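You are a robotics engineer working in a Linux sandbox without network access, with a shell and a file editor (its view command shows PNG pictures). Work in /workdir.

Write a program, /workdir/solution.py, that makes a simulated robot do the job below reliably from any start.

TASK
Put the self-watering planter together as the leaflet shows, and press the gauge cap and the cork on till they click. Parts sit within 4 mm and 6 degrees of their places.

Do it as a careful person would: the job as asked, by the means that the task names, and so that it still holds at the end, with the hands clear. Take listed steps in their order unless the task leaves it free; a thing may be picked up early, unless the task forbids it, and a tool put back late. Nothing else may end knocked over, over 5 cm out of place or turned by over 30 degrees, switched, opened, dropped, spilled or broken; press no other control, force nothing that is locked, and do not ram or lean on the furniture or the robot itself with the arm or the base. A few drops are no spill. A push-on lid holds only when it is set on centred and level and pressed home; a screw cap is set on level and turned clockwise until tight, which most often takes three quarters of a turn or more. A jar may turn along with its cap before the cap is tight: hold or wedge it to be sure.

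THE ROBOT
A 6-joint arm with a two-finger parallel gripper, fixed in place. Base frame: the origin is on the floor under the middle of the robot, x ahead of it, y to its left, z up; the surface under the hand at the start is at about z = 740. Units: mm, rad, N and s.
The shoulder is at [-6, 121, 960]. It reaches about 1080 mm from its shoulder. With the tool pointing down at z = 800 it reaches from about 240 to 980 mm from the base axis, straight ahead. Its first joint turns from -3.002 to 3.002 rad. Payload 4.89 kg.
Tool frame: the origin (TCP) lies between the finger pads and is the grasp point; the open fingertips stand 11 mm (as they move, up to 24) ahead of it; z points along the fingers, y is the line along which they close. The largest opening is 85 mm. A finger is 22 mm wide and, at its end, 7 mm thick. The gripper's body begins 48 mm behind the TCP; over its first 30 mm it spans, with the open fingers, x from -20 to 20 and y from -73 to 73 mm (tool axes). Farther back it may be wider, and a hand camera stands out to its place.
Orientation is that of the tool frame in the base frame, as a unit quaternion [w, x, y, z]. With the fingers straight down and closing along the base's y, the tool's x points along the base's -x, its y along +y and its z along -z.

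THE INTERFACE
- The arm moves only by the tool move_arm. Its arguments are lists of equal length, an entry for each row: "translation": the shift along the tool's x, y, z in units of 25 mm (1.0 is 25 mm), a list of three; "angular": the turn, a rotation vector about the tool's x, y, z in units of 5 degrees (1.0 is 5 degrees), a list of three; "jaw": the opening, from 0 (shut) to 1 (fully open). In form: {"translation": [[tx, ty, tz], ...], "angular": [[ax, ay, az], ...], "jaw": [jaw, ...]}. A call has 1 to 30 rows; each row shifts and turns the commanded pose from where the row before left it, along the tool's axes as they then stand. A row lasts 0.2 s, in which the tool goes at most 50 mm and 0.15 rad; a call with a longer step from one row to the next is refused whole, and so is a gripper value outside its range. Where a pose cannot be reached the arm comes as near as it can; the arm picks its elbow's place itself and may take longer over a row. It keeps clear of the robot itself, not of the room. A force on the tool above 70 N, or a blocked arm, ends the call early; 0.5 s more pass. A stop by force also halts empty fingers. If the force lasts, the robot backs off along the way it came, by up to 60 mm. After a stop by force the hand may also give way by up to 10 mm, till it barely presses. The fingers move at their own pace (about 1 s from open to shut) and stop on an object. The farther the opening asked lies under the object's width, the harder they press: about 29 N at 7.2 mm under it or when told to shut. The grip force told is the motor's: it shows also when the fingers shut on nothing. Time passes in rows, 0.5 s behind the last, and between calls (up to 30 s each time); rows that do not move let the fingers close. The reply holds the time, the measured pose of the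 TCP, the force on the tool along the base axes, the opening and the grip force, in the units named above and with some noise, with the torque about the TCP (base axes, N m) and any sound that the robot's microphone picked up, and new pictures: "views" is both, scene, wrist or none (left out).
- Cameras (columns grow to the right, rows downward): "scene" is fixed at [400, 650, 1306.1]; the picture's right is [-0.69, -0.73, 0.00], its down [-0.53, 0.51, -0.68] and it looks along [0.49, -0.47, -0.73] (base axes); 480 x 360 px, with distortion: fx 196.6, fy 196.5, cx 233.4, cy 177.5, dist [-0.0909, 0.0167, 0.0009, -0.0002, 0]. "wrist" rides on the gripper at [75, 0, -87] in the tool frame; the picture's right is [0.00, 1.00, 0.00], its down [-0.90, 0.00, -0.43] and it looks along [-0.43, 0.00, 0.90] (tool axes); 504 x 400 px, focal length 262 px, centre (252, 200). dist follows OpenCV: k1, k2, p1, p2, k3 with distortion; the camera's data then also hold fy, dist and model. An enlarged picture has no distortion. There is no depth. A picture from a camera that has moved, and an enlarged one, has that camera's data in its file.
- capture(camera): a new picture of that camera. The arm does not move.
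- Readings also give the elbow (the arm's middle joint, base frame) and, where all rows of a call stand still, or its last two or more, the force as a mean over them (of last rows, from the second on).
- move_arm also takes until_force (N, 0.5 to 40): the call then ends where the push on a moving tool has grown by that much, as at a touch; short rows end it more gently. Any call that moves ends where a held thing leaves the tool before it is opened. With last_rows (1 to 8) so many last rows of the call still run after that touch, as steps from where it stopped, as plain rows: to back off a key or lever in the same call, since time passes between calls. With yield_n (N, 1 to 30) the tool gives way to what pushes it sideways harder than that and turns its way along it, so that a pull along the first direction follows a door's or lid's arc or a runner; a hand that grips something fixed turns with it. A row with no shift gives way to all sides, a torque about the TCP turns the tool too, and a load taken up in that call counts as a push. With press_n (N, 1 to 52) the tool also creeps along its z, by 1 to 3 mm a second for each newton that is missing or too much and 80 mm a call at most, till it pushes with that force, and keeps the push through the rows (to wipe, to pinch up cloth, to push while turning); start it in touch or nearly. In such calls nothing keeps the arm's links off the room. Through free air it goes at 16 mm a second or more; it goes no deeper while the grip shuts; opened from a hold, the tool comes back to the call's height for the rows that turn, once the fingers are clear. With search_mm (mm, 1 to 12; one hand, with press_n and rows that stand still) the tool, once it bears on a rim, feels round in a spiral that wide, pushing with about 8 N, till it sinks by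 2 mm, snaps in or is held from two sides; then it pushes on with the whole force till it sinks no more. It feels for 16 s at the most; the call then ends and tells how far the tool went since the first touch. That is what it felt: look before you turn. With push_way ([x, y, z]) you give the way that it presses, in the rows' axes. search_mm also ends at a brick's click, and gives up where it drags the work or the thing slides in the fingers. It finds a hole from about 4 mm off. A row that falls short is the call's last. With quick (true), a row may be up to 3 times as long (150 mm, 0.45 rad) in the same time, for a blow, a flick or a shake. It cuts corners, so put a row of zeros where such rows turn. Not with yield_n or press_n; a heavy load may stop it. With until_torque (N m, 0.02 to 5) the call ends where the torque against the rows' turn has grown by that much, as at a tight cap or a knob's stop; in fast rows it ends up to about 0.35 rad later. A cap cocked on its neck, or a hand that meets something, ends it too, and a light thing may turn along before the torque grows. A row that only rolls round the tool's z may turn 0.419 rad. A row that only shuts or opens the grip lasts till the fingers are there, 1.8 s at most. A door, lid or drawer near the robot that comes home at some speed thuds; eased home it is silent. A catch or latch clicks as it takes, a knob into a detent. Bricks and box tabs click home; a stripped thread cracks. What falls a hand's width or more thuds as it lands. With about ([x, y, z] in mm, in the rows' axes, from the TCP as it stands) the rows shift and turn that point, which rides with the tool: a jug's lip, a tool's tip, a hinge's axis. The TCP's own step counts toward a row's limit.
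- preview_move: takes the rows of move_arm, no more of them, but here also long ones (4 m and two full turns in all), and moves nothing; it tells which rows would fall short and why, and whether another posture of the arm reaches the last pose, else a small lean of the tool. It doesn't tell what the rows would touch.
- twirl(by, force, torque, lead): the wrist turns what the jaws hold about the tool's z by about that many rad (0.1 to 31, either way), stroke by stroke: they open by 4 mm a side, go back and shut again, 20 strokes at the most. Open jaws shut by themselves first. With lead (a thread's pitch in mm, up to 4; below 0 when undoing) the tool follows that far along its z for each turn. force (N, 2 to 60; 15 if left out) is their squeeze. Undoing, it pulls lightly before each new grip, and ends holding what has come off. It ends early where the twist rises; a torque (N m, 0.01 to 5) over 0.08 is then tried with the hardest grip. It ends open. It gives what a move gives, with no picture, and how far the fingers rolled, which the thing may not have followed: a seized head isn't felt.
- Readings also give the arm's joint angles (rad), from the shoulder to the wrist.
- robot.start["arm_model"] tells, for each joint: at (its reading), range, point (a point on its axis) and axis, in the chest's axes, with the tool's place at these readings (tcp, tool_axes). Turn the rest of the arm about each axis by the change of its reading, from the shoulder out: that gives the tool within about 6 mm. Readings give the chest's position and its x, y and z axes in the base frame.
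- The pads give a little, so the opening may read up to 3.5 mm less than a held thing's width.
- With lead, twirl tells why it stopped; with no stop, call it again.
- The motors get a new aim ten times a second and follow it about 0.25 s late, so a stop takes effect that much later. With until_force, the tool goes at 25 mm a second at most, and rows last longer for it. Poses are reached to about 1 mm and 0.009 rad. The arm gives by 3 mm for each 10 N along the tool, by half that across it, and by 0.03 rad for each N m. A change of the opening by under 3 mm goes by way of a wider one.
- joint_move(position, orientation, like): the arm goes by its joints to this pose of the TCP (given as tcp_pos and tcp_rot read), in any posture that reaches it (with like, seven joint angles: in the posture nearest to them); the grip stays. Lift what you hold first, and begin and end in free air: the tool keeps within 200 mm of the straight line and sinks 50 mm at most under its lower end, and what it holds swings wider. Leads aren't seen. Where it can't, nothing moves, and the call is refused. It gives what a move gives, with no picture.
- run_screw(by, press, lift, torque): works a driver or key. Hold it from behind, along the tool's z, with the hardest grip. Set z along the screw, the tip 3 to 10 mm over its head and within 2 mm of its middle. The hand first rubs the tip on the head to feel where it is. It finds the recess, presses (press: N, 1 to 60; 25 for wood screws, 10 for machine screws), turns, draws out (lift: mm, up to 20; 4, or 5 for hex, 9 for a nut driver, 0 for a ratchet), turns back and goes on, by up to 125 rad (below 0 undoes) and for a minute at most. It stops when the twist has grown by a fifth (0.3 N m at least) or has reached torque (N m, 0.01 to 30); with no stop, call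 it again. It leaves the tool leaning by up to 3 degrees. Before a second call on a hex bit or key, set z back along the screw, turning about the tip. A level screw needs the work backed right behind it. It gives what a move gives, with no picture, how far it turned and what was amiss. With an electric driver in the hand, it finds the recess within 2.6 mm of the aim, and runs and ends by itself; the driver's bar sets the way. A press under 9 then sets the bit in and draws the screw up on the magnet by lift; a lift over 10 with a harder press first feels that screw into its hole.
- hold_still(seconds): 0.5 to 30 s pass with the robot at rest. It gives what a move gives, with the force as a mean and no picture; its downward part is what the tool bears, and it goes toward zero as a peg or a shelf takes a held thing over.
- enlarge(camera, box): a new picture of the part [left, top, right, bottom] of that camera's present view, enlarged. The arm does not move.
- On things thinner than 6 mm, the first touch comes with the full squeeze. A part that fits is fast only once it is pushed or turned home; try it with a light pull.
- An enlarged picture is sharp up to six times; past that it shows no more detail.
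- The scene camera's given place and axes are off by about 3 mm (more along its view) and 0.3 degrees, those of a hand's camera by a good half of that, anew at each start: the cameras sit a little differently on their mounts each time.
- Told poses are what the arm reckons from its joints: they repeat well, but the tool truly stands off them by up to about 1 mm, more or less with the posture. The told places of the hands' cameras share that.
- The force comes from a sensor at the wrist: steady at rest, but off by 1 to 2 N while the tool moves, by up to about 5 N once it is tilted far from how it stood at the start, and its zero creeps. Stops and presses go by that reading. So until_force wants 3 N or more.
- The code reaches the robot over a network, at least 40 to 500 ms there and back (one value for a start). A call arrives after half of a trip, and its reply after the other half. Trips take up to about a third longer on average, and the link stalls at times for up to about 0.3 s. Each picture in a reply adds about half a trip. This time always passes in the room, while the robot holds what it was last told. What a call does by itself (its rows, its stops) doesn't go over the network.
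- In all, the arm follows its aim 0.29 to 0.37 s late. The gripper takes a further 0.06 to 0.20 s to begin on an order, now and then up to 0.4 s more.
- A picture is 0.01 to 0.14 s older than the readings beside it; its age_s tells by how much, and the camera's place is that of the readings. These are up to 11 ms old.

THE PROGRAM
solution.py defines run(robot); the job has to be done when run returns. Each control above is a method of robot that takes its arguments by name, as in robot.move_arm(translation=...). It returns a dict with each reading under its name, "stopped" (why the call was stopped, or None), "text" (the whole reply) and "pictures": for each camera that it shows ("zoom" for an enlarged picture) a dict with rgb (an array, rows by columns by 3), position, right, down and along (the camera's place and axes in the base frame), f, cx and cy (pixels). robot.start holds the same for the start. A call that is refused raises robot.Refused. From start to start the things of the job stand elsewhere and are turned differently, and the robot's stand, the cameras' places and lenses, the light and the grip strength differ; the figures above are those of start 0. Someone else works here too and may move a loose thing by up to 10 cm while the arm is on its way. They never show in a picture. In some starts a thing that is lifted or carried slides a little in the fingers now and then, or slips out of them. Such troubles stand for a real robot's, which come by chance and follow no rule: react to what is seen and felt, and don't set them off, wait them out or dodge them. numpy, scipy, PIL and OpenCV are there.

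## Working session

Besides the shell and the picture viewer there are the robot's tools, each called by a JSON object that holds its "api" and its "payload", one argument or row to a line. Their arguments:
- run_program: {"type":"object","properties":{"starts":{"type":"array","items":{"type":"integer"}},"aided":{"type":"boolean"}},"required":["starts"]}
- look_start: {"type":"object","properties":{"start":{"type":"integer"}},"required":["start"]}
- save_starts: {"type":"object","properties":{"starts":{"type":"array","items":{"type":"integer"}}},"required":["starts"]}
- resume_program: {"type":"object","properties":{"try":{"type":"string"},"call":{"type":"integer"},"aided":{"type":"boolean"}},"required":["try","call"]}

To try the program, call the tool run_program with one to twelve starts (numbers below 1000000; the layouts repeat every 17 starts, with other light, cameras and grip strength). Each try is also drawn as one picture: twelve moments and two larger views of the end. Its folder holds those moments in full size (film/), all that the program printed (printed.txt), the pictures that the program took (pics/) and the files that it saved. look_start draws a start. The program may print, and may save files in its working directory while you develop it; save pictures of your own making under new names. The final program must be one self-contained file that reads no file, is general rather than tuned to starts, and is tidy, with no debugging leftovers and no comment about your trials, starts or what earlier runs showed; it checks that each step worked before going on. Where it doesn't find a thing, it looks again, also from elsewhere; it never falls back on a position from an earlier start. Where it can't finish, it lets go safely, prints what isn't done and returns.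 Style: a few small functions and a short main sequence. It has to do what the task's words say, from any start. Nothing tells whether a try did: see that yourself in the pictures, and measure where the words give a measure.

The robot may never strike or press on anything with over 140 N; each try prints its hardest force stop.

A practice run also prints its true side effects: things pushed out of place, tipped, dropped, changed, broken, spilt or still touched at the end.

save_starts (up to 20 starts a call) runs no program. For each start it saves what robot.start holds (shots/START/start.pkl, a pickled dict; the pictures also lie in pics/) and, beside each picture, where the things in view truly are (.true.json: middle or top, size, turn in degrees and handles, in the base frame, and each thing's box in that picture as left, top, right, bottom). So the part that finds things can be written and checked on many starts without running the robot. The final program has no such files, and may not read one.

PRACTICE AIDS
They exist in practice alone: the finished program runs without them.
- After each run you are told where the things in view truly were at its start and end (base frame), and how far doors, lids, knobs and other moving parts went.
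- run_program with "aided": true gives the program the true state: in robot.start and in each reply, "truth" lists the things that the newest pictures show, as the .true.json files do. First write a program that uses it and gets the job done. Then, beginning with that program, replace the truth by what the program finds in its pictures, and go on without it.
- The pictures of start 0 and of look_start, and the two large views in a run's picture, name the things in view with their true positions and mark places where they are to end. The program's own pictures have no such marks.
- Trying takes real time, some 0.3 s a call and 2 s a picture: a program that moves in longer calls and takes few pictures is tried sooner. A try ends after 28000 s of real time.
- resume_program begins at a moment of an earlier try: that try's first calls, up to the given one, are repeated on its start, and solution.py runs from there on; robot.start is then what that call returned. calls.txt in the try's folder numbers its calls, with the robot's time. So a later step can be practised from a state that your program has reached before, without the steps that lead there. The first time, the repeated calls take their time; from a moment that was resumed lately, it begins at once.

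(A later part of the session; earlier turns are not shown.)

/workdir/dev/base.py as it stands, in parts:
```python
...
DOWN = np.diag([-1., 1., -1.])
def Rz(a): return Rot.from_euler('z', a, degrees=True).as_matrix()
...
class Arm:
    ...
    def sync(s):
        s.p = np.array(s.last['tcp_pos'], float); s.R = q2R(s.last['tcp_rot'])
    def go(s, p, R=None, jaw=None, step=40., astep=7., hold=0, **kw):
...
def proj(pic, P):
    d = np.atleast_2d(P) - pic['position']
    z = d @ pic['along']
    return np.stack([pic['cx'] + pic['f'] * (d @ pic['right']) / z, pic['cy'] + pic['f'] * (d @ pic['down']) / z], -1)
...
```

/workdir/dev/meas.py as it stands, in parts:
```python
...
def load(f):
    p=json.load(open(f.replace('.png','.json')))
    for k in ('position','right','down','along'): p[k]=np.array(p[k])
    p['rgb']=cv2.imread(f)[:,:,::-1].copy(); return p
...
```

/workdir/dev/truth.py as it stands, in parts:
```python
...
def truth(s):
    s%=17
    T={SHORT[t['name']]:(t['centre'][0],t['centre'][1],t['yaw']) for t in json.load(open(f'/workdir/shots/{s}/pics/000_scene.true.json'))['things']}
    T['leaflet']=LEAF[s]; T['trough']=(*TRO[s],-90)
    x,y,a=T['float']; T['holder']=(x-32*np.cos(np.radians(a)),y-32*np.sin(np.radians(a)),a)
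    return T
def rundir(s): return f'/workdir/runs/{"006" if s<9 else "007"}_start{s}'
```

View /workdir/dev/m1.png

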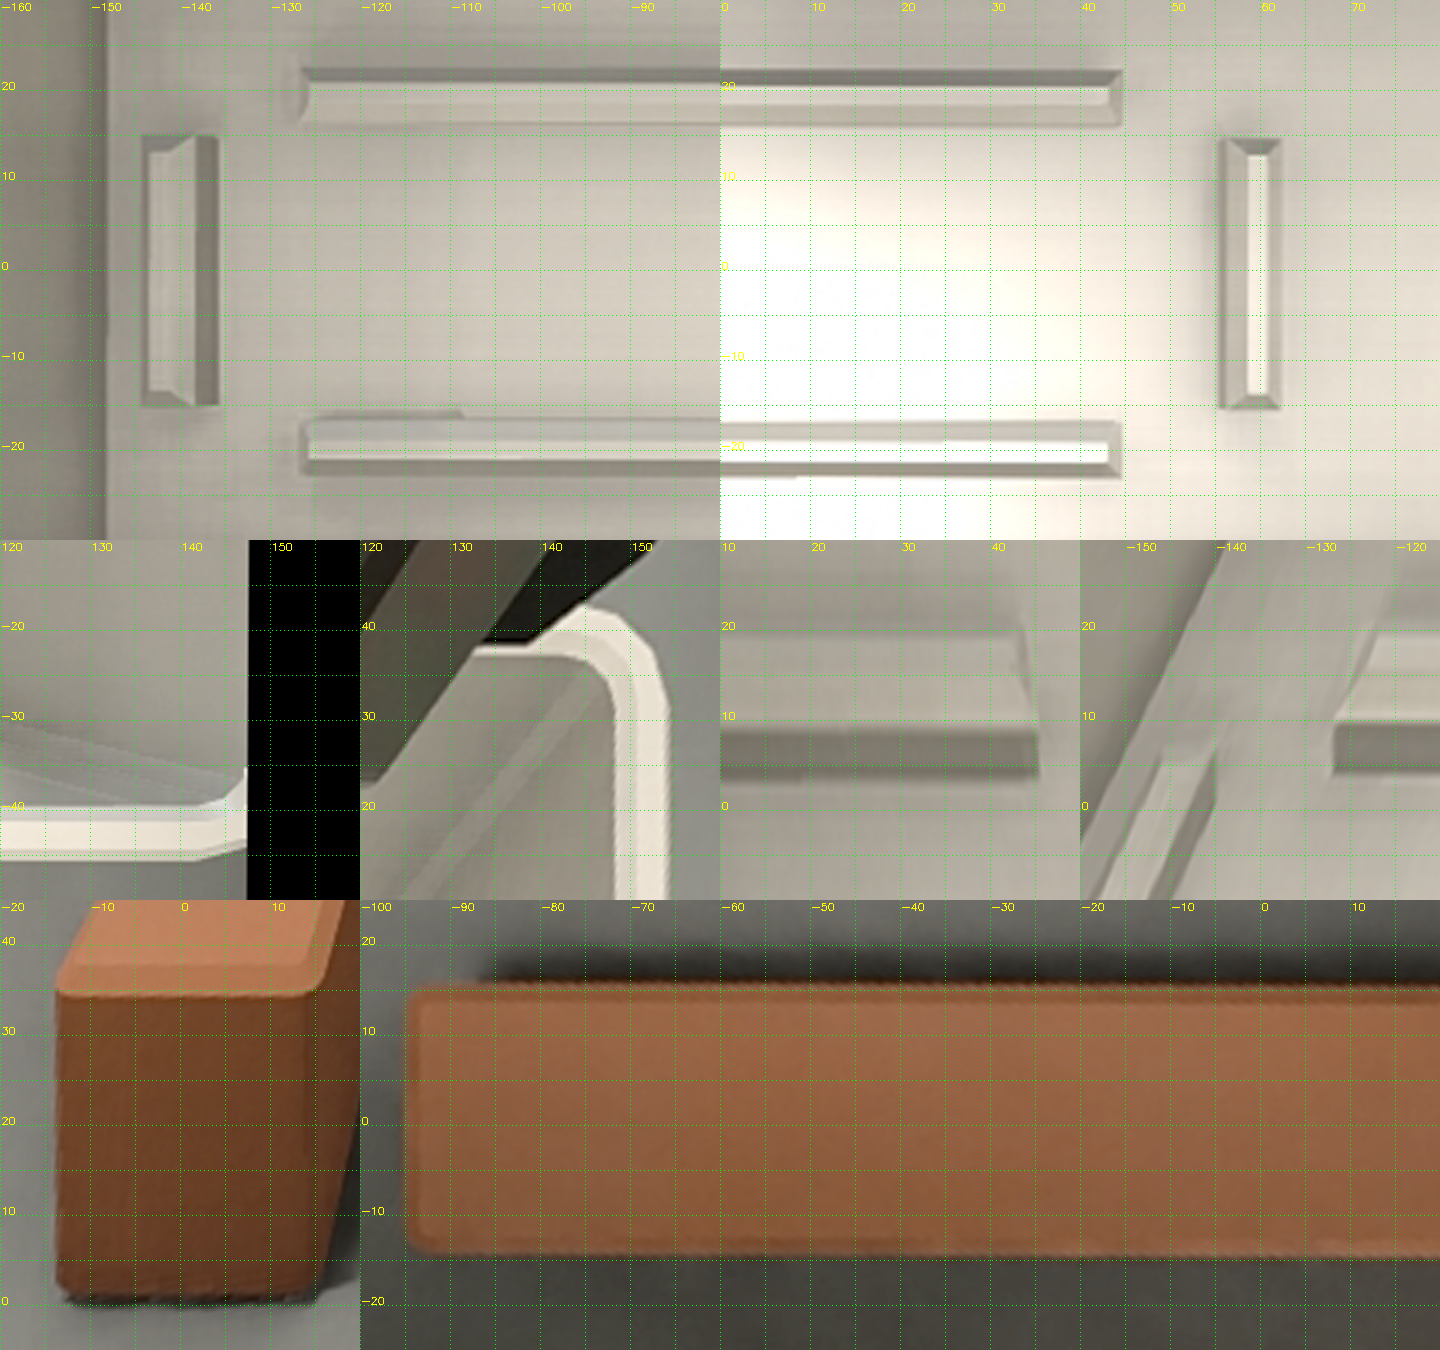

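```bash
cd /workdir; cat dev/base.py > solution.py; cat >> solution.py <<'E'
def tip(w): return np.interp(w, [0, 30, 56, 85], [24, 23, 19.5, 11])
def run(robot):
    a = Arm(robot)
    T = {t['name'].split()[-1 if 'pott' not in t['name'] else 0]: t for t in robot.start['truth']}
    tx, ty = 670, 250
    def show(tag, r):
        extra = [l for l in r['text'].split('\n') if l.split(':')[0] not in ('clock','tcp_pos','tcp_rot','wrist_force','torque','width','grip_force','joint angles','elbow','chest position','chest axes',"joints allow a turn about the tool's z of")]
        print(tag, r['tcp_pos'], r['wrist_force'], r['width'], r['grip_force'], extra)
    def do(name, off, yaw, w, wopen, ztip, X, yaw2, zseat, press=0):
        t = T[name]; c = np.array(t['centre']) + Rz(t['yaw']) @ [off, 0, 0]
        z = 740 + ztip - tip(w)
        a.go([a.p[0], a.p[1], 990])
        a.go([c[0], c[1], 990], Rz(yaw) @ DOWN, jaw=wopen / 85)
        a.go([c[0], c[1], z + 50], hold=2)
        a.go([c[0], c[1], z], step=5, until_force=8)
        show(name + ' grip', a.go([c[0], c[1], z], jaw=0, hold=1))
        a.go([c[0], c[1], z + 50], step=10)
        show('  up', a.go([c[0], c[1], 990], hold=3, views='wrist'))
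        a.go([tx, ty - X, 990], Rz(yaw2) @ DOWN, step=30)
        zs = z + zseat
        a.go([tx, ty - X, zs + {'tube': 75, 'float': 95, 'wick': 20, 'cover': 20}.get(name, 45)], hold=2, views='wrist')
        r = a.go([tx, ty - X, zs - 4], step=3, until_force=5); show('  seat %.1f' % zs, r)
        if press:
            r = robot.move_arm(translation=[[0,0,0]]*10, angular=[[0,0,0]]*10, jaw=[0]*10, press_n=press, search_mm=3); a.last = r; show('  press', r); print(list(r))
        a.sync()
        show('  open', a.go(a.p, jaw=(r['width'] + 7) / 85, hold=2))
        r = a.go(a.p + [0, 0, 100], step=15, hold=2, views='wrist')
        print('  ', [(t['centre'], t['yaw'], t['tilt'], t['foot_top_z']) for t in r['truth'] if name in t['name']])
    do('wick', 0, 28, 30, 50, 27, -40, 90, 6)
    do('cover', -6, -62 + 90, 22, 45, 6, -6, 0, 67)
    do('green', 0, 0, 57, 75, 45, -108, 90, 45)
    do('orange', 0, -40, 57, 75, 43, -40, 90, 45)
    do('blue', 0, 0, 57, 75, 43, 28, 90, 45)
    do('tube', 0, 70, 31, 50, 72, 128, 90, 16)
    do('float', 0, 0, 13, 35, 104, 128, 90, 10)
    do('cap', 0, 30, 31, 50, 22, 128, 90, 104, 25)
    do('cork', 0, 0, 32, 50, 16, 83, 90, 90, 25)
E
```

```text
(no output)
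```

{"api": "run_program", "payload": {
  "starts": [4],
  "aided": true
}}

```text
start 4: the program ran to its end; ended at 264 s after 110 calls; force stops 4, the hardest at 96 N; side effects: none; picture: runs/008_start4/film.png
truly, at the start (base frame, mm): clay wick middle [648.0, 524.0, 758.0], turned 28.0 degrees; bamboo cover middle [437.0, 187.0, 758.0], turned -62.0 degrees; green potted succulent middle [639.0, 4.0, 795.0], turned -128.0 degrees; orange potted succulent middle [630.0, -142.0, 782.0], turned -71.0 degrees; blue potted succulent middle [721.0, -112.0, 789.0], turned 76.0 degrees; gauge tube middle [760.0, 327.0, 788.0], turned -149.0 degrees; red float middle [765.0, 16.0, 803.0], turned -89.0 degrees; gauge cap middle [766.0, 420.0, 765.0], turned -9.0 degrees; filler cork middle [455.0, 553.0, 755.0], turned 100.0 degrees; ceramic trough middle [670.0, 250.0, 777.0], turned -90.0 degrees
truly, at the end (base frame, mm): bamboo cover middle [671.0, 249.0, 827.0], turned -90.0 degrees; green potted succulent middle [671.0, 356.0, 840.0], turned -38.0 degrees; orange potted succulent middle [671.0, 290.0, 827.0], turned 56.0 degrees; blue potted succulent middle [671.0, 220.0, 834.0], turned 168.0 degrees; gauge tube middle [671.0, 120.0, 805.0], turned -120.0 degrees; red float middle [671.0, 121.0, 818.0], turned -4.0 degrees; gauge cap middle [671.0, 120.0, 871.0], turned 51.0 degrees; filler cork middle [671.0, 169.0, 854.0], turned -177.0 degrees; ceramic trough middle [671.0, 250.0, 777.0], turned -90.0 degrees; gauge holder middle [765.0, 48.0, 758.0], turned -89.0 degrees; planter leaflet middle [938.0, 265.0, 873.0], turned -95.0 degrees
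 went since the first touch: [0.4, 0.0, -7.6]', 'heard: snap', 'stops so far: 3, the hardest at 96 N', 'stopped in row 10: it sank and bears again, or is held from two sides; the commanded pose is now the measured one']
['stopped', 'text', 'clock', 'tcp_pos', 'tcp_rot', 'wrist_force', 'mean force', 'torque', 'width', 'grip_force', 'joint angles', 'elbow', "joints allow a turn about the tool's z of", 'the tool went since the first touch', 'chest position', 'chest axes', 'heard', 'stops so far', 'stopped in row 10', 'truth', 'pictures']
  open [671.1, 121.9, 867.3] [-0.3, 0.5, 0.3] 37.2 0.2 ['mean force: [-0.19, 0.33, 0.28]', 'stops so far: 3, the hardest at 96 N']
   [([671.0, 120.0, 871.0], 51.0, 0, [845.0, 896.0])]
stopped stopped in row 7: the force on the tool changed by as much as was asked; the commanded pose now lies on the row's line, as far along as the tool got
stopped stopped in row 2: the force on the tool passed its limit at 70 N (the readings are from after the stop); the commanded pose is now the measured one
cork grip [456.8, 553.5, 763.8] [-1.6, 0.7, 5.5] 31.2 34.4 ['stops so far: 4, the hardest at 96 N', 'stopped in row 2: the force on the tool passed its limit at 70 N (the readings are from after the stop); the commanded pose is now the measured one']
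  up [453.7, 553.4, 990.1] [0.2, 0.3, -0.3] 31.2 34.4 ['mean force: [-0.18, 0.19, 0.11]', 'stops so far: 4, the hardest at 96 N']
stopped stopped in row 3: the force on the tool changed by as much as was asked; the commanded pose now lies on the row's line, as far along as the tool got
  seat 823.3 [670.4, 168.0, 868.8] [-0.1, 0.3, 0.8] 31.2 34.4 ['stops so far: 4, the hardest at 96 N', "stopped in row 3: the force on the tool changed by as much as was asked; the commanded pose now lies on the row's line, as far along as the tool got"]
  press [670.1, 165.4, 868.6] [2.2, 1.0, 6.6] 31.2 34.3 ['mean force: [-0.42, 0.1, 8.11]', 'the tool went since the first touch: [-0.2, -2.5, -0.1]', 'stops so far: 4, the hardest at 96 N']
['stopped', 'text', 'clock', 'tcp_pos', 'tcp_rot', 'wrist_force', 'mean force', 'torque', 'width', 'grip_force', 'joint angles', 'elbow', "joints allow a turn about the tool's z of", 'the tool went since the first touch', 'chest position', 'chest axes', 'stops so far', 'truth', 'pictures']
  open [670.0, 165.3, 868.5] [-0.1, 0.2, 0.3] 38.8 0.1 ['mean force: [0.07, 0.64, 1.08]', 'stops so far: 4, the hardest at 96 N']
   [([671.0, 169.0, 854.0], -177.0, 11, [836.0, 872.0])]
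```

```bash
cd /workdir; sed -e "s/, 'stops so far[^']*'//; s/'stops so far[^']*'//; s/the force on the tool changed by as much as was asked; the commanded pose now lies on the row's line, as far along as the tool got/TOUCH/g; s/the commanded pose is now the measured one//g" runs/008_start4/printed.txt | grep -v "^\['stopped" | cut -c1-230 | head -52
```

```text
stopped stopped in row 10: TOUCH
wick grip [649.9, 524.3, 763.8] [-3.2, -3.7, 39.0] 30.0 34.3 []
  up [649.1, 524.2, 990.5] [-0.2, 0.0, -2.8] 30.0 33.8 ['mean force: [-0.34, -0.11, -2.14]']
stopped stopped in row 7: the force on the tool passed its limit at 70 N (the readings are from after the stop); 
stopped stopped in row 3: TOUCH
  seat 750.0 [670.9, 290.8, 794.9] [-2.0, 0.0, -1.7] 30.0 33.6 [, "stopped in row 3: TOUCH"]
  open [671.4, 290.7, 796.2] [-0.4, 0.8, 2.8] 37.6 0.6 ['mean force: [-1.18, 0.39, 1.61]']
   [([671.0, 289.0, 765.0], 90.0, 0, [747.0, 784.0])]
stopped stopped in row 4: TOUCH
stopped stopped in row 2: the force on the tool passed its limit at 96 N (the readings are from after the stop); 
cover grip [436.3, 192.3, 763.4] [-1.2, -1.7, 10.8] 32.7 5.6 [, 'stopped in row 2: the force on the tool passed its limit at 96 N (the readings are from after the stop); ']
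  up [434.5, 191.7, 989.8] [-0.8, 0.0, -1.6] 21.3 34.7 ['mean force: [-0.8, 0.04, -1.32]']
stopped stopped in row 3: TOUCH
  seat 789.7 [671.9, 255.2, 820.3] [0.1, 0.1, -1.8] 20.5 34.7 [, "stopped in row 3: TOUCH"]
  open [670.8, 254.7, 821.5] [-0.1, 0.3, 0.2] 28.1 0.1 ['mean force: [0.03, 0.19, -0.34]']
   [([672.0, 249.0, 827.0], -90.0, 0, [809.0, 845.0])]
stopped stopped in row 5: TOUCH
stopped stopped in row 2: the force on the tool passed its limit at 84 N (the readings are from after the stop); 
green grip [644.4, 3.7, 802.2] [-1.1, 0.6, 5.7] 60.4 0.0 [, 'stopped in row 2: the force on the tool passed its limit at 84 N (the readings are from after the stop); ']
  up [638.8, 4.0, 990.1] [-0.1, 0.3, -1.4] 56.2 33.1 ['mean force: [-0.36, 0.3, -1.06]']
stopped stopped in row 4: TOUCH
  seat 810.8 [671.3, 359.3, 850.1] [0.0, 3.7, 0.2] 56.2 33.9 [, "stopped in row 4: TOUCH"]
  open [670.5, 357.3, 850.7] [0.1, 0.7, 0.3] 63.5 0.1 ['mean force: [-0.11, 1.11, 0.37]']
   [([671.0, 356.0, 840.0], -38.0, 0, [785.0, 895.0])]
stopped stopped in row 11: TOUCH
orange grip [630.9, -142.9, 775.0] [-4.6, 1.5, 23.8] 55.5 33.8 []
  up [630.5, -142.4, 989.8] [-0.1, 0.5, -1.6] 55.5 33.7 ['mean force: [-0.47, 0.71, -0.98]']
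stopped stopped in row 5: TOUCH
  seat 808.8 [670.4, 290.3, 847.3] [0.0, 0.6, 0.3] 55.5 34.6 [, "stopped in row 5: TOUCH"]
  open [670.4, 290.3, 847.3] [-0.4, 0.3, -0.1] 62.3 0.0 ['mean force: [-0.22, 0.43, 0.29]']
   [([671.0, 290.0, 827.0], 56.0, 0, [785.0, 868.0])]
stopped stopped in row 7: TOUCH
blue grip [725.2, -112.6, 790.3] [-3.8, 5.2, 55.1] 55.9 34.3 []
  up [721.4, -110.6, 986.1] [-0.3, 0.5, -1.3] 55.9 34.1 ['mean force: [-0.62, 0.83, -0.85]']
stopped stopped in row 5: TOUCH
  seat 808.8 [670.7, 223.3, 847.4] [0.2, 3.4, 1.0] 55.9 34.5 [, "stopped in row 5: TOUCH"]
  open [670.2, 221.6, 847.3] [-0.3, 0.6, 0.2] 62.7 0.0 ['mean force: [-0.27, 0.94, 0.32]']
   [([671.0, 220.0, 834.0], 168.0, 0, [785.0, 884.0])]
stopped stopped in row 10: TOUCH
tube grip [758.1, 328.6, 804.8] [-10.2, 3.2, 31.7] 29.3 34.5 []
  up [759.4, 327.2, 989.7] [-0.6, -0.1, -0.4] 29.3 34.7 ['mean force: [-0.78, 0.12, -0.05]']
stopped stopped in row 13: TOUCH
  seat 805.1 [670.3, 121.6, 850.8] [-0.7, 0.8, 1.1] 29.3 34.5 [, "stopped in row 13: TOUCH"]
  open [670.3, 121.6, 850.9] [-0.6, 0.2, 0.7] 36.1 0.0 ['mean force: [-0.44, 0.34, 0.57]']
   [([671.0, 121.0, 805.0], -122.0, 0, [757.0, 853.0])]
float grip [764.7, 15.8, 820.0] [-0.6, 0.4, -0.1] 10.3 33.9 []
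  up [765.3, 16.7, 990.1] [-0.3, 0.5, -0.1] 10.3 32.7 ['mean force: [-0.56, 0.49, 0.08]']
stopped stopped in row 20: TOUCH
  seat 830.4 [670.5, 121.5, 877.4] [-0.3, 0.3, 0.7] 10.3 32.6 [, "stopped in row 20: TOUCH"]
  open [669.3, 122.1, 877.3] [-0.4, -0.1, 0.3] 17.5 0.1 ['mean force: [-0.31, -0.11, 0.35]']
   [([670.0, 122.0, 818.0], -4.0, 0, [761.0, 875.0])]
stopped stopped in row 9: TOUCH
```

```bash
cd /workdir
grep -A4 "^cap grip" runs/008_start4/printed.txt | cut -c1-330 | sed "s/'stops so far[^']*'//"; cat > /tmp/c.py <<'E'
exec(open('/workdir/dev/meas.py').read()); exec(open('/workdir/dev/truth.py').read())
np.set_printoptions(suppress=True,precision=2,linewidth=200)
m=pickle.load(open('shots/0/start.pkl','rb'))['arm_model']; P=np.array(m['point']);A=np.array(m['axis'])
print('upper',np.linalg.norm(np.cross(P[3]-P[1],A[1])),'fore',np.linalg.norm(np.cross(P[4]-P[3],A[1])),'side',(P[6]-P[0])@A[1],'link',(P[6]-P[5])@-A[5],'hand',P[5][2]-m['tcp'][2], [(p-P[0])@A[1] for p in P])
pts={'wick':[(0,0,37),(50,0,37),(-50,0,37)],'cover':[(-74,30,18),(-6,-30,18),(60,32,18)],'holder':[(0,0,36),(5,12,36)],'cork':[(0,0,29)],'cap':[(0,0,40),(0,0,20)],'tube':[(0,0,70),(0,0,50)],'float':[(0,0,108)],'trough':[(0,42,75),(0,-42,75),(100,0,7)],'leaflet':[(-150,-80,22)]}
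S={}
for s in range(17):
    T=truth(s); fs=sorted(glob.glob(rundir(s)+'/pics/*wrist.png'))[1:5]
    pics=[load(f) for f in fs]
    ref=np.median(pics[0]['rgb'][:240,100:400].reshape(-1,3),0)
    print(s,[np.median(p['rgb'][:240,100:400].reshape(-1,3),0).astype(int).tolist() for p in pics])
    for p in pics:
        im=cv2.GaussianBlur(p['rgb'].astype(np.float32),(0,0),.6)
        med=np.median(p['rgb'][:240].mean(2))
        L=np.log((im+4)/(ref/ref.mean()*med+4))
        for n,(x,y,a) in T.items():
            if n in pts: Q=np.array(pts[n],float)@Rz(a).T+[x,y,740]
            else:
                d=p['position'][:2]-[x,y]; d/=np.linalg.norm(d); Q=np.array([[x+d[0]*27,y+d[1]*27,796],[x+d[0]*28,y+d[1]*28,790],[x+d[1]*27,y-d[0]*27,796]])
            for u,v in proj(p,Q):
                if 5<u<499 and 5<v<235:
                    r,g,b=L[int(v),int(u)]; S.setdefault(n,[]).append([(r+g+b)/3,r-g,g-b])
        for u,v in np.random.rand(10,2)*[300,230]+[100,0]:
            r,g,b=L[int(v),int(u)]; S.setdefault('any',[]).append([(r+g+b)/3,r-g,g-b])
for n,v in S.items():
    v=np.array(v); print(n.ljust(8),len(v),*[np.percentile(v[:,i],[5,25,50,75,95]) for i in range(3)])
E
python3 /tmp/c.py
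```

```text
cap grip [768.5, 420.3, 763.8] [-9.4, -5.7, 46.1] 30.4 33.8 []
  up [766.3, 420.1, 990.1] [-0.3, 0.2, -0.2] 30.4 32.5 ['mean force: [-0.42, 0.27, 0.19]', ]
stopped stopped in row 7: the force on the tool changed by as much as was asked; the commanded pose now lies on the row's line, as far along as the tool got
  seat 843.1 [670.6, 122.1, 876.1] [0.0, 0.4, 0.3] 30.4 32.7 [, "stopped in row 7: the force on the tool changed by as much as was asked; the commanded pose now lies on the row's line, as far along as the tool got"]
  press [671.2, 122.1, 868.3] [0.0, 0.6, 1.8] 30.4 32.9 ['mean force: [-0.84, 1.12, 9.36]', 'the tool went since the first touch: [0.4, 0.0, -7.6]', 'heard: snap', , 'stopped in row 10: it sank and bears again, or is held from two sides; the commanded pose is now the measured one']
upper 424.989337644216 fore 392.0904962133629 side 133.99020999999996 link 100.03944999999997 hand 241.9 [np.float64(0.0), np.float64(138.00169), np.float64(138.00169), np.float64(6.996729999999996), np.float64(7.011159999999998), np.float64(134.00673999999998), np.float64(133.99020999999996)]
0 [[114, 109, 88], [100, 97, 79], [114, 110, 90], [104, 94, 74]]
1 [[91, 91, 81], [94, 94, 86], [103, 102, 95], [84, 81, 75]]
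2 [[93, 90, 75], [91, 88, 74], [99, 95, 82], [84, 80, 69]]
3 [[113, 107, 95], [113, 111, 102], [112, 109, 98], [92, 87, 78]]
4 [[105, 105, 89], [114, 116, 105], [119, 119, 109], [103, 103, 94]]
5 [[87, 88, 75], [83, 86, 74], [83, 86, 74], [81, 84, 74]]
6 [[82, 74, 62], [100, 91, 78], [89, 79, 68], [75, 68, 57]]
7 [[120, 122, 108], [125, 127, 112], [118, 118, 103], [100, 100, 90]]
8 [[96, 92, 78], [93, 91, 78], [94, 91, 80], [90, 87, 76]]
9 [[103, 100, 86], [106, 104, 90], [113, 109, 94], [93, 86, 73]]
10 [[101, 102, 90], [101, 101, 91], [101, 101, 91], [89, 88, 81]]
11 [[83, 80, 70], [88, 88, 80], [99, 98, 89], [77, 73, 64]]
12 [[93, 92, 80], [87, 87, 76], [96, 96, 84], [81, 78, 69]]
13 [[85, 82, 67], [87, 85, 72], [96, 95, 80], [96, 88, 73]]
14 [[90, 88, 75], [88, 87, 74], [87, 86, 73], [79, 73, 60]]
15 [[65, 60, 50], [68, 65, 55], [69, 66, 56], [68, 65, 55]]
16 [[57, 57, 49], [66, 66, 57], [76, 75, 67], [64, 62, 55]]
wick     74 [-0.57 -0.33 -0.1  -0.03  0.06] [0.49 0.52 0.54 0.56 0.62] [0.31 0.34 0.39 0.42 0.55]
cover    119 [-0.02  0.18  0.26  0.33  0.41] [0.18 0.2  0.21 0.23 0.25] [0.25 0.33 0.39 0.44 0.5 ]
orange   89 [-0.87 -0.61 -0.22  0.    0.23] [0.17 0.28 0.38 0.5  0.57] [0.04 0.12 0.25 0.48 0.66]
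tube     54 [-2.42 -1.28 -1.02 -0.7  -0.27] [-0.08 -0.04 -0.03 -0.    0.02] [-0.09 -0.04  0.01  0.06  0.14]
any      680 [-0.61 -0.26 -0.02  0.11  0.34] [-0.04 -0.02 -0.01  0.01  0.21] [-0.06 -0.04 -0.02  0.01  0.35]
green    85 [-0.91 -0.61 -0.18  0.04  0.28] [-0.5  -0.34 -0.19 -0.14 -0.07] [-0.01  0.09  0.15  0.31  0.47]
blue     83 [-0.95 -0.52 -0.19 -0.01  0.38] [-0.46 -0.27 -0.14 -0.08 -0.02] [-0.54 -0.45 -0.31 -0.23 -0.15]
float    17 [-1.12 -0.99 -0.23 -0.11  0.16] [0.73 0.87 0.99 1.5  1.66] [-0.06 -0.01  0.06  0.13  0.33]
cap      63 [-0.27  0.02  0.2   0.25  0.41] [-0.18 -0.15 -0.13 -0.11 -0.07] [-0.11 -0.09 -0.07 -0.06 -0.04]
trough   125 [0.23 0.59 0.69 0.76 0.87] [-0.    0.01  0.02  0.03  0.04] [-0.07 -0.04 -0.04 -0.02 -0.01]
holder   49 [-0.04  0.16  0.21  0.23  0.3 ] [0.18 0.2  0.22 0.24 0.26] [0.16 0.23 0.24 0.34 0.39]
cork     26 [-0.88 -0.54 -0.47 -0.28 -0.07] [0.22 0.25 0.29 0.36 0.44] [0.04 0.1  0.12 0.22 0.33]
leaflet  18 [-0.02  0.22  0.34  0.41  0.44] [0.01 0.02 0.03 0.04 0.06] [-0.04 -0.02 -0.    0.01  0.02]
```

```bash
cd /workdir; mkdir -p src; cat > src/a_parts.py <<'E'
"""Puts the self-watering planter together in the leaflet's order.

Each part is found in the hand camera's pictures by its colour and outline, gripped,
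measured again in the fingers, lowered into its place by touch and checked there.
Lengths are in mm, angles in degrees, poses are 4 x 4 matrices in the base frame.
"""
from dataclasses import dataclass

import cv2
import numpy as np
from scipy.optimize import least_squares
from scipy.spatial.transform import Rotation

TABLE = 740.0


class Trouble(Exception):
    """A step did not work out."""


# ---------------------------------------------------------------- poses

def shift(x=0.0, y=0.0, z=0.0):
    pose = np.eye(4)
    pose[:3, 3] = x, y, z
    return pose


def turn(yaw=0.0, pitch=0.0, roll=0.0):
    pose = np.eye(4)
    pose[:3, :3] = Rotation.from_euler("ZYX", [yaw, pitch, roll], degrees=True).as_matrix()
    return pose


def nudge(step):
    """The pose for three shifts and a rotation vector."""
    pose = shift(*step[:3])
    pose[:3, :3] = Rotation.from_rotvec(step[3:], degrees=True).as_matrix()
    return pose


def place_of(pose):
    return pose[:3, 3]


def yaw_of(pose):
    return np.degrees(np.arctan2(-pose[0, 1], pose[1, 1]))


def lean_of(pose):
    return np.degrees(np.arccos(np.clip(pose[2, 2], -1, 1)))


def apply(pose, points):
    return np.asarray(points, float) @ pose[:3, :3].T + pose[:3, 3]


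def wrap(angle):
    return (angle + 180) % 360 - 180


inv = np.linalg.inv


# ---------------------------------------------------------------- the parts' shapes

@dataclass
class Lathe:
    """A profile of (radius, height) pairs, swept round a point or round a core rectangle."""
    profile: list
    core: tuple = (0, 0)
    x: float = 0
    hollow: bool = False
    sharp: bool = True

    def __post_init__(self):
        self.r, self.z = np.array(self.profile, float).T

    def radius_of(self, points):
        dx = np.abs(points[..., 0] - self.x) - self.core[0]
        dy = np.abs(points[..., 1]) - self.core[1]
        return np.hypot(np.maximum(dx, 0), np.maximum(dy, 0))

    def contains(self, points, grow):
        z = points[..., 2]
        within = self.radius_of(points) < np.interp(z, self.z, self.r) + grow
        return within & (z > self.z[0] - grow) & (z < self.z[-1] + grow)

    def distance(self, points):
        """From the cylinder or box that encloses it."""
        side = self.radius_of(points) - self.r.max()
        end = np.maximum(points[..., 2] - self.z[-1], self.z[0] - points[..., 2])
        return np.minimum(np.maximum(side, end), 0) + np.hypot(np.maximum(side, 0), np.maximum(end, 0))

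    def track(self):
        """Points round the core, and the outward direction at each."""
        hx, hy = self.core
        if not hx:
            angle = np.linspace(0, 2 * np.pi, int(np.clip(4 * self.r.max(), 24, 64)), endpoint=False)
            out = np.stack([np.cos(angle), np.sin(angle), 0 * angle], 1)
            return 0 * out + [self.x, 0, 0], out
        rows = [(x, s * hy, 0, 0, s, 0) for s in (1, -1) for x in np.linspace(-hx, hx, 40)]
        rows += [(s * hx, y, 0, s, 0, 0) for s in (1, -1) for y in np.linspace(-hy, hy, 16)]
        return np.hsplit(np.array(rows, float), 2)

    def faces(self):
        """The outward (radial, upward) normals of the underside, each wall and the top."""
        walls = np.stack([np.diff(self.z), -np.diff(self.r)], 1) * (-1 if self.hollow else 1)
        return np.vstack([[0, -1], walls / np.linalg.norm(walls, axis=1)[:, None], [0, 1]])

    def rims(self, eye):
        """Points and tangents of the level edges that stand out when seen from eye."""
        base, out = self.track()
        faces = self.faces()
        for r, z, pair in zip(self.r, self.z, zip(faces, faces[1:])):
            points = base + r * out + [0, 0, z]
            ray = eye - points
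            lower, upper = (n[0] * (ray * out).sum(1) + n[1] * ray[:, 2] > 0 for n in pair)
            crease = pair[0] @ pair[1] < 0.9 and min(abs(pair[0][1]), abs(pair[1][1])) < 0.3
            shows = (lower | upper) if crease else (lower != upper)
            yield points[shows], np.cross([0, 0, 1], out[shows])

    def flanks(self, eye):
        """Points and tangents of a round wall's outline as seen from eye."""
        away, bearing = np.hypot(eye[0] - self.x, eye[1]), np.arctan2(eye[1], eye[0] - self.x)
        for (r0, z0), (r1, z1) in zip(self.profile, self.profile[1:]):
            if self.core[0] or z1 - z0 < 5:
                continue
            cosine = (r0 + (r1 - r0) * (eye[2] - z0) / (z1 - z0)) / max(away, 1e-6)
            if abs(cosine) < 0.9:
                for angle in bearing + np.arccos(cosine) * np.array([1, -1]):
                    ends = np.array([[self.x + r * np.cos(angle), r * np.sin(angle), z]
                                     for r, z in ((r0, z0), (r1, z1))])
                    points = np.linspace(*ends, int((z1 - z0) / 2) + 2)[1:-1]
                    yield points, 0 * points + (ends[1] - ends[0]) / (z1 - z0)


def bore(profile, **where):
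    return Lathe(profile, hollow=True, **where)


def pot(height):
    return [Lathe([(20.5, 0), (24, 40.5), (28.5, 40.5), (28.5, 55), (27.6, 56)]),
            bore([(25.5, 52), (25.5, 56)]),
            Lathe([(8, 56.5), (20, 68), (17, height - 12), (5, height)], sharp=False)]


SHAPES = {
    "trough": [Lathe([(12, 0), (12, 74), (11, 75)], core=(143, 33)),
               bore([(6, 7), (6, 73.5), (7.5, 75)], core=(143, 33))],
    "leaflet": [Lathe([(1, -3), (1, 0)], core=(209, 147.5))],
    "cover": [Lathe([(11, 8), (12, 9), (12, 17), (11, 18)], core=(143, 33)),
              Lathe([(5, 0), (5, 8)], core=(143, 33), sharp=False),
              Lathe([(17, 18), (17, 36)], x=83), bore([(12, 0), (12, 35), (13, 36)], x=83),
              *(bore([(25.5, 0), (25.5, 16.5), (27, 18)], x=x) for x in (-108, -40, 28)),
              bore([(11.5, 0), (11.5, 16.5), (13, 18)], x=128)],
    "wick": [Lathe([(2, 1), (2, 35), (0.2, 37)], core=(93, 13))],
    "holder": [Lathe([(4, 0), (4, 35), (3, 36)], core=(56, 20.5)),
               bore([(8, 6), (8, 35), (9, 36)], x=32), bore([(12, 6), (12, 35), (13, 36)], x=-32)],
    "blue": pot(99), "orange": pot(83), "green": pot(110),
    "float": [Lathe([(6, 0), (7, 1), (7, 31), (2.8, 34), (2.8, 83), (6.5, 87), (6.5, 111.5), (5, 114)])],
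    "cork": [Lathe([(10, 0), (11.6, 2), (11.6, 13), (16, 13), (16, 27.5), (14.5, 29)])],
    "tube": [Lathe([(10, 0), (11, 1), (11, 70), (15.5, 70), (15.5, 88), (11, 88), (11, 96)]),
             bore([(8.5, 4), (8.5, 96)])],
    "cap": [Lathe([(15.5, 0), (15.5, 46), (12, 51)]), bore([(11.4, 0), (11.4, 46)])],
}
CLEAR = ("cap",)


def solid(name, points, grow=0.0, filled=False):
    """Which points, given in the part's frame, lie in its material."""
    inside = np.zeros(points.shape[:-1], bool)
    for lathe in SHAPES[name]:
        if not lathe.hollow:
            inside |= lathe.contains(points, grow)
        elif not filled:
            inside &= ~lathe.contains(points, -grow)
    return inside


def distance(name, pose, points):
    local = apply(inv(pose), points)
    return np.min([lathe.distance(local) for lathe in SHAPES[name] if not lathe.hollow], axis=0)


def corners(name, pose):
    """Points that span the part."""
    spans = [(lathe.track(), r, z) for lathe in SHAPES[name] if not lathe.hollow for r, z in lathe.profile]
    return apply(pose, np.vstack([(base + r * out + [0, 0, z])[::3] for (base, out), r, z in spans]))


# ---------------------------------------------------------------- the hand's shape

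def tip_lead(width):
    """How far the fingertips stand ahead of the TCP."""
    return np.interp(width, [0, 30, 56, 70, 85], [24, 23, 19.5, 16, 11])


def finger_boxes(width):
    """The fingers and the palm, as (low corner, high corner) in the tool frame."""
    tip, pad = tip_lead(width), width / 2
    knuckle = np.interp(width, [0, 30, 85], [63, 69, 74])
    side = [((-11, pad, tip - 8), (11, pad + 8, tip)),
            ((-11, pad, tip - 40), (11, pad + 14, tip - 8)),
            ((-15, pad, tip - 58), (15, pad + 31, tip - 40)),
            ((-20, 0, -75), (20, max(pad + 31, (pad + 31 + knuckle) / 2), max(tip - 58, -48))),
            ((-20, 0, -105), (20, knuckle, -58))]
    side[3] = ((-20, pad / 2, -75), side[3][1])
    mirrored = [((a[0], -b[1], a[2]), (b[0], -a[1], b[2])) for a, b in side]
    return side + mirrored + [((-20, -40, -105), (20, 40, -48))]


BODY_BOXES = [((-40, -40, -200), (40, 40, -85)), ((-66, -16, -140), (-35, 16, -75)),
              ((40, -15, -130), (102, 15, -70))]


def box_points(box, spacing):
    axes = [np.linspace(a, b, int(np.ceil((b - a) / spacing)) + 1) for a, b in zip(*box)]
    return np.stack(np.meshgrid(*axes), -1).reshape(-1, 3)


E
cat > src/b_see.py <<'E'
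# ---------------------------------------------------------------- pictures

class View:
    """A hand camera picture, with its place, its colours against the table's, and the fingers masked."""

    def __init__(self, picture, tool, width, mount):
        self.told = shift(*picture["position"])
        axes = np.stack([picture["right"], picture["down"], picture["along"]], 1)
        self.told[:3, :3] = Rotation.from_matrix(axes).as_matrix()
        self.camera = self.told @ mount
        self.f, self.centre = picture["f"], np.array([picture["cx"], picture["cy"]]) - 0.5
        rgb = cv2.GaussianBlur(picture["rgb"].astype(np.float32), (0, 0), 0.7)
        self.size = np.array(rgb.shape[1::-1])
        self.tones = np.log(rgb + 15)
        self.free = np.ones(rgb.shape[:2], np.uint8)
        for box in finger_boxes(width):
            self.mask(apply(tool, box_points(box, 200)))
        red, green, blue = np.log(rgb + 4).transpose(2, 0, 1)
        colour = np.dstack([(red + green + blue) / 3, red - green, green - blue])
        grey = (np.hypot(colour[..., 1] - 0.03, colour[..., 2] - 0.12) < 0.15) & (self.free > 0)
        self.colour = colour - (np.median(colour[grey], 0) if grey.any() else 0)

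    def mask(self, points):
        hull = cv2.convexHull(np.clip(self.pixels(points), -9000, 9000).astype(np.int32))
        cv2.fillConvexPoly(self.free, hull, 0)
        cv2.polylines(self.free, [hull], True, 0, 3)

    def pixels(self, points, camera=None):
        local = apply(inv(self.camera if camera is None else camera), points)
        return self.centre + self.f * local[..., :2] / np.maximum(local[..., 2:], 5)

    def scale(self, pose):
        """Pixels per mm at that place."""
        return self.f / np.linalg.norm(place_of(pose) - place_of(self.camera))


def sample(image, pixels):
    return cv2.remap(image, pixels.astype(np.float32), None, cv2.INTER_LINEAR)


# ---------------------------------------------------------------- fitting a shape to the edges in a picture

def visible_edges(view, name, pose, others):
    """Points and tangents, in the part's frame, of the edges that the view should show."""
    eye = apply(inv(pose), place_of(view.camera))
    pieces = [piece for lathe in SHAPES[name] if lathe.sharp
              for piece in (*lathe.rims(eye), *lathe.flanks(eye))]
    points, tangents = (np.vstack(column) for column in zip(*pieces))
    world = apply(pose, points)
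    shown = sample(view.free, view.pixels(world)[None])[0] > 0
    rays = place_of(view.camera) - world
    steps = np.cumsum(np.linspace(1, 9, 28))[:, None, None]
    sight = world + steps * rays / np.linalg.norm(rays, axis=1)[:, None]
    for other, other_pose in {**others, name: pose}.items():
        if other not in CLEAR and distance(other, other_pose, sight[::4, ::4]).min() < 25:
            grow = -0.4 if other == name else 0.7
            shown &= ~solid(other, apply(inv(other_pose), sight), grow).any(0)
    return points[shown], tangents[shown]


class Edges:
    """How strong an edge the picture has across each model edge point, within reach mm of it."""

    def __init__(self, view, name, pose, others, reach):
        self.view = view
        points, tangents = visible_edges(view, name, pose, others)
        pixels = view.pixels(apply(pose, points))
        along = view.pixels(apply(pose, points + 0.2 * tangents)) - pixels
        along /= np.linalg.norm(along, axis=1)[:, None] + 1e-9
        self.points, self.pixels, self.normals = points, pixels, along[:, ::-1] * [1, -1]
        self.scale = view.scale(pose)
        self.half = int(min(reach * self.scale, 150)) + 3
        self.strength = np.zeros((0, 2 * self.half + 1))
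        if len(points):
            across = pixels[:, None] + self.normals[:, None] * np.arange(-self.half - 1, self.half + 2)[:, None]
            lanes = np.linspace(-1, 1, 5) * np.clip(0.7 * self.scale, 1, 4)
            tones = np.array([sample(view.tones, across + lane * along[:, None]) for lane in lanes])
            slopes = tones[:, :, 2:] - tones[:, :, :-2]
            seen = cv2.erode(sample(view.free, across), np.ones((1, 5), np.uint8))[:, 1:-1]
            self.slope = np.linalg.norm(slopes.mean(0), axis=2) * seen
            clutter = np.linalg.norm(slopes.std(0), axis=2)
            peaks = self.slope >= cv2.dilate(self.slope, np.ones((1, 3), np.uint8))
            self.strength = peaks * self.slope ** 2 / (self.slope ** 2 + 3 * clutter ** 2 + 0.05 ** 2)

    def offsets(self, pose, camera=None):
        """How far, in pixels, the points lie across their edges at another pose."""
        moved = self.view.pixels(apply(pose, self.points), camera) - self.pixels
        return (moved * self.normals).sum(1)

    def support(self, offsets, slack):
        """For rows of offsets: the summed strength of the edges that lie within about slack mm."""
        spread = self.strength.copy()
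        width = max(slack * self.scale, 0.9)
        for k in range(1, min(int(2.5 * width) + 1, self.half)):
            faded = self.strength * np.exp(-0.5 * (k / width) ** 2)
            spread[:, k:] = np.maximum(spread[:, k:], faded[:, :-k])
            spread[:, :-k] = np.maximum(spread[:, :-k], faded[:, k:])
        columns = np.clip(np.rint(offsets).astype(int) + self.half, 0, 2 * self.half)
        return spread[np.arange(len(spread)), columns].sum(-1)

    def nearest(self, slack):
        """The offset of the nearest strong edge at each point, and a weight for it."""
        columns = np.arange(-self.half, self.half + 1)
        merit = self.strength * np.exp(-0.5 * (columns / max(slack * self.scale, 1.2)) ** 2)
        rows, best = np.arange(len(merit)), np.clip(merit.argmax(1), 1, 2 * self.half - 1)
        left, top, right = (self.slope[rows, best + k] for k in (-1, 0, 1))
        fraction = np.clip(0.5 * (right - left) / (2 * top - left - right + 1e-6), -0.5, 0.5)
        return columns[best] + fraction, np.sqrt(merit[rows, best])


def trace(views, name, pose, others, reach):
    edges = [Edges(view, name, pose, others, reach) for view in views]
    return [e for e in edges if len(e.points) >= 8]


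def varied(pose, frame, step):
    return frame @ nudge(step) @ inv(frame) @ pose


def match(views, name, pose, others, frame, spread):
    """The pose within the spread (shifts and turns in frame) that has the most edges under it."""
    rng = np.random.default_rng(0)
    spread = np.array(spread, float)
    points = corners(name, pose)
    sway = [np.linalg.norm(apply(varied(np.eye(4), frame, s), points) - points, axis=1).max()
            for s in np.diag(spread)]
    for share in (1, 0.35, 0.12):
        reach = share * np.linalg.norm(sway)
        trials = rng.uniform(-share, share, (2500, 6))
        trials[0] = 0
        total = -0.01 * np.linalg.norm(trials, axis=1)
        for edges in trace(views, name, pose, others, 1.3 * reach):
            rates = [edges.offsets(varied(pose, frame, 0.05 * s)) / 0.05 for s in np.diag(spread)]
            total += edges.support(trials @ np.array(rates), 0.025 * np.count_nonzero(spread) * reach)
        pose = varied(pose, frame, trials[total.argmax()] * spread)
    return pose


def polish(views, name, pose, others, frame, spread, mount_spread=(0,) * 6):
    """Least squares on the nearest edges; returns the pose and a correction of the camera's mount."""
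    scales = np.concatenate([spread, mount_spread]).astype(float)
    free, state = scales > 0, np.zeros(12)
    for slack in (0.7, 0.4, 0.3):
        found = [(e, *e.nearest(slack)) for e in trace(views, name, varied(pose, frame, state[:6]), others, 2)]
        for e, offset, _ in found:
            offset += e.offsets(varied(pose, frame, state[:6]), e.view.camera) * 0

        def misfit(values):
            state[free] = values * scales[free]
            trial = varied(pose, frame, state[:6])
            gaps = [w * (e.offsets(trial, e.view.camera @ nudge(state[6:])) - offset) / max(0.12 * e.scale, 0.4)
                    for e, offset, w in found]
            return np.concatenate(gaps + [values])

        state[free] = scales[free] * least_squares(misfit, state[free] / scales[free], loss="soft_l1").x
    return varied(pose, frame, state[:6]), nudge(state[6:])


def agreement(views, name, pose, others):
    """The share of the model's visible edges that the pictures bear out."""
    found = trace(views, name, pose, others, 2)
    count = sum(len(e.points) for e in found)
    return sum(e.support(np.zeros(len(e.points)), 0.4) for e in found) / max(count, 40)


# ---------------------------------------------------------------- searching the table

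# hue, its tolerance and the saturation of each coloured part, against the table's grey
COLOURS = {"wick": (36, 14, 0.5), "orange": (40, 18, 0.4), "cover": (60, 16, 0.3), "holder": (54, 18, 0.25),
           "cork": (24, 22, 0.22), "float": (4, 16, 0.5), "green": (140, 35, 0.18),
           "blue": (-118, 28, 0.22), "cap": (-152, 30, 0.1)}
# how a part stands on the table, and the height of the slice by which it is recognised
STANDING = {"trough": 73, "cover": 16, "wick": 34, "holder": 34, "blue": 54, "orange": 54, "green": 54,
            "float": 104, "cork": 25, "tube": 82, "cap": 47}
LEAFLET = turn(roll=62) @ shift(y=148.5, z=3)
CELL = 2.0


def likeness(view, name):
    """How much each pixel looks like the part, from 0 to 1."""
    light, warm, yellow = view.colour.transpose(2, 0, 1)
    saturation = np.hypot(warm, yellow)
    if name in COLOURS:
        hue, tolerance, full = COLOURS[name]
        off = wrap(np.degrees(np.arctan2(yellow, warm)) - hue) / tolerance
        return np.clip(1.5 * saturation / full - 0.5, 0, 1) * np.exp(-0.5 * off ** 4)
    neutral = np.clip(2 - saturation / 0.12, 0, 1)
    if name == "tube":
        return neutral * np.clip(-light / 1.2, 0, 1)
    return neutral * np.clip((light + 0.3) / 1.0, 0, 1)


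def from_above(views, name, grid):
    """The mean likeness of the views on a level grid, and where any of them sees."""
    total = count = 0
    for view in views:
        pixels = view.pixels(grid)
        seen = sample(view.free, pixels) * view.scale(shift(*grid[0, 0] * [0, 0, 1]) @ shift(*place_of(view.camera) * [1, 1, 0]))
        total, count = total + seen * sample(likeness(view, name), pixels), count + seen
    return (total / np.maximum(count, 1e-6)).astype(np.float32), (count > 0).astype(np.float32)


def stencils(name, rest, level):
    """For each heading that matters: the part's slice and a band round it, as two masks."""
    half = int(np.abs(corners(name, rest)[:, :2]).max() * 1.1 / CELL) + 10
    grid = box_points(((-half * CELL,) * 2 + (level,), (half * CELL,) * 2 + (level,)), CELL)
    local = apply(inv(rest), grid.reshape(2 * half + 1, -1, 3))
    upright = lean_of(rest) < 1
    body = solid(name, local, 5 if name == "leaflet" else 0.5, filled=not upright).astype(np.uint8)
    gap = cv2.distanceTransform(1 - body, cv2.DIST_L2, 3) * CELL
    band = (gap > 2) & (gap < 12)
    if name == "leaflet":
        band &= local[..., 2] > -8
    round_part = upright and not SHAPES[name][0].core[0]
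    for yaw in [0] if round_part else range(0, 360, 6):
        spin = cv2.getRotationMatrix2D((half, half), -yaw, 1)
        yield yaw, *(cv2.warpAffine(m.astype(np.float32) / m.sum(), spin, body.shape) for m in (body, band))


def candidates(views, name, rest, level, area, count):
    """The poses in the area at which the part's slice stands out most, with that contrast."""
    (x0, y0), (x1, y1) = area
    xs, ys = np.meshgrid(np.arange(x0, x1, CELL), np.arange(y0, y1, CELL))
    image, seen = from_above(views, name, np.dstack([xs, ys, 0 * xs + TABLE + level]))
    best, heading = np.full(xs.shape, -1.0), np.zeros(xs.shape)
    for yaw, body, band in stencils(name, rest, level):
        inner, outer = (cv2.filter2D(image, -1, m, borderType=cv2.BORDER_CONSTANT)
                        / np.maximum(cv2.filter2D(seen, -1, m, borderType=cv2.BORDER_CONSTANT), 0.75)
                        for m in (body, band))
        heading[inner - outer > best] = yaw
        best = np.maximum(best, inner - outer)
    for _ in range(count):
        cell = np.unravel_index(best.argmax(), best.shape)
        yield shift(xs[cell], ys[cell], TABLE) @ turn(heading[cell]) @ rest, best[cell]
        best[np.hypot(xs - xs[cell], ys - ys[cell]) < 25] = -1


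E
cat > dev/lib.py <<'E'
import json, glob, time, pickle, sys
exec(open('/workdir/src/a_parts.py').read()); exec(open('/workdir/src/b_see.py').read()); exec(open('/workdir/dev/truth.py').read())
np.set_printoptions(suppress=True,precision=2,linewidth=200)
CAM=np.eye(4); CAM[:3,:3]=Rotation.from_matrix(np.array([[0,1,0],[-.9032,0,-.4293],[-.4293,0,.9032]]).T).as_matrix(); CAM[:3,3]=[75,0,-86.5]
def loadpic(f):
    p=json.load(open(f.replace('.png','.json'))); p['rgb']=cv2.imread(f)[:,:,::-1].copy(); return p
def mkview(p,width=85,mount=np.eye(4)):
    if isinstance(p,str): p=loadpic(p)
    c=shift(*p['position']); c[:3,:3]=Rotation.from_matrix(np.stack([p['right'],p['down'],p['along']],1)).as_matrix()
    v=View(p,c@inv(CAM),width,mount); v.rgb=p['rgb']; return v
def tpose(n,t):
    P=shift(t[0],t[1],746 if n=='float' else 740)@turn(t[2])
    return P@shift(y=-96)@LEAFLET if n=='leaflet' else P
def overlay(v,scene,names=None,sc=2,gam=.7):
    im=np.clip((v.rgb[:,:,::-1]/255.)**gam*255,0,255).astype(np.uint8); im[v.free==0,0]+=40
    im=cv2.resize(im,None,fx=sc,fy=sc,interpolation=cv2.INTER_CUBIC)
    for n in names or scene:
        P,_=visible_edges(v,n,scene[n],scene)
        for u,w in (v.pixels(apply(scene[n],P))+.5)*sc-.5:
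            cv2.circle(im,(int(round(u)),int(round(w))),1,(0,255,0),-1)
    return im
E
cat > /tmp/d.py <<'E'
exec(open('/workdir/dev/lib.py').read())
s=5; T=truth(s); scene={n:tpose(n,t) for n,t in T.items()}
fs=sorted(glob.glob(rundir(s)+'/pics/*wrist.png'))
cv2.imwrite('dev/m1.png',np.hstack([overlay(mkview(fs[i]),scene,sc=1.7)[::-1,::-1] for i in (6,8)]))
E
python3 /tmp/d.py
```

```text
(no output)
```

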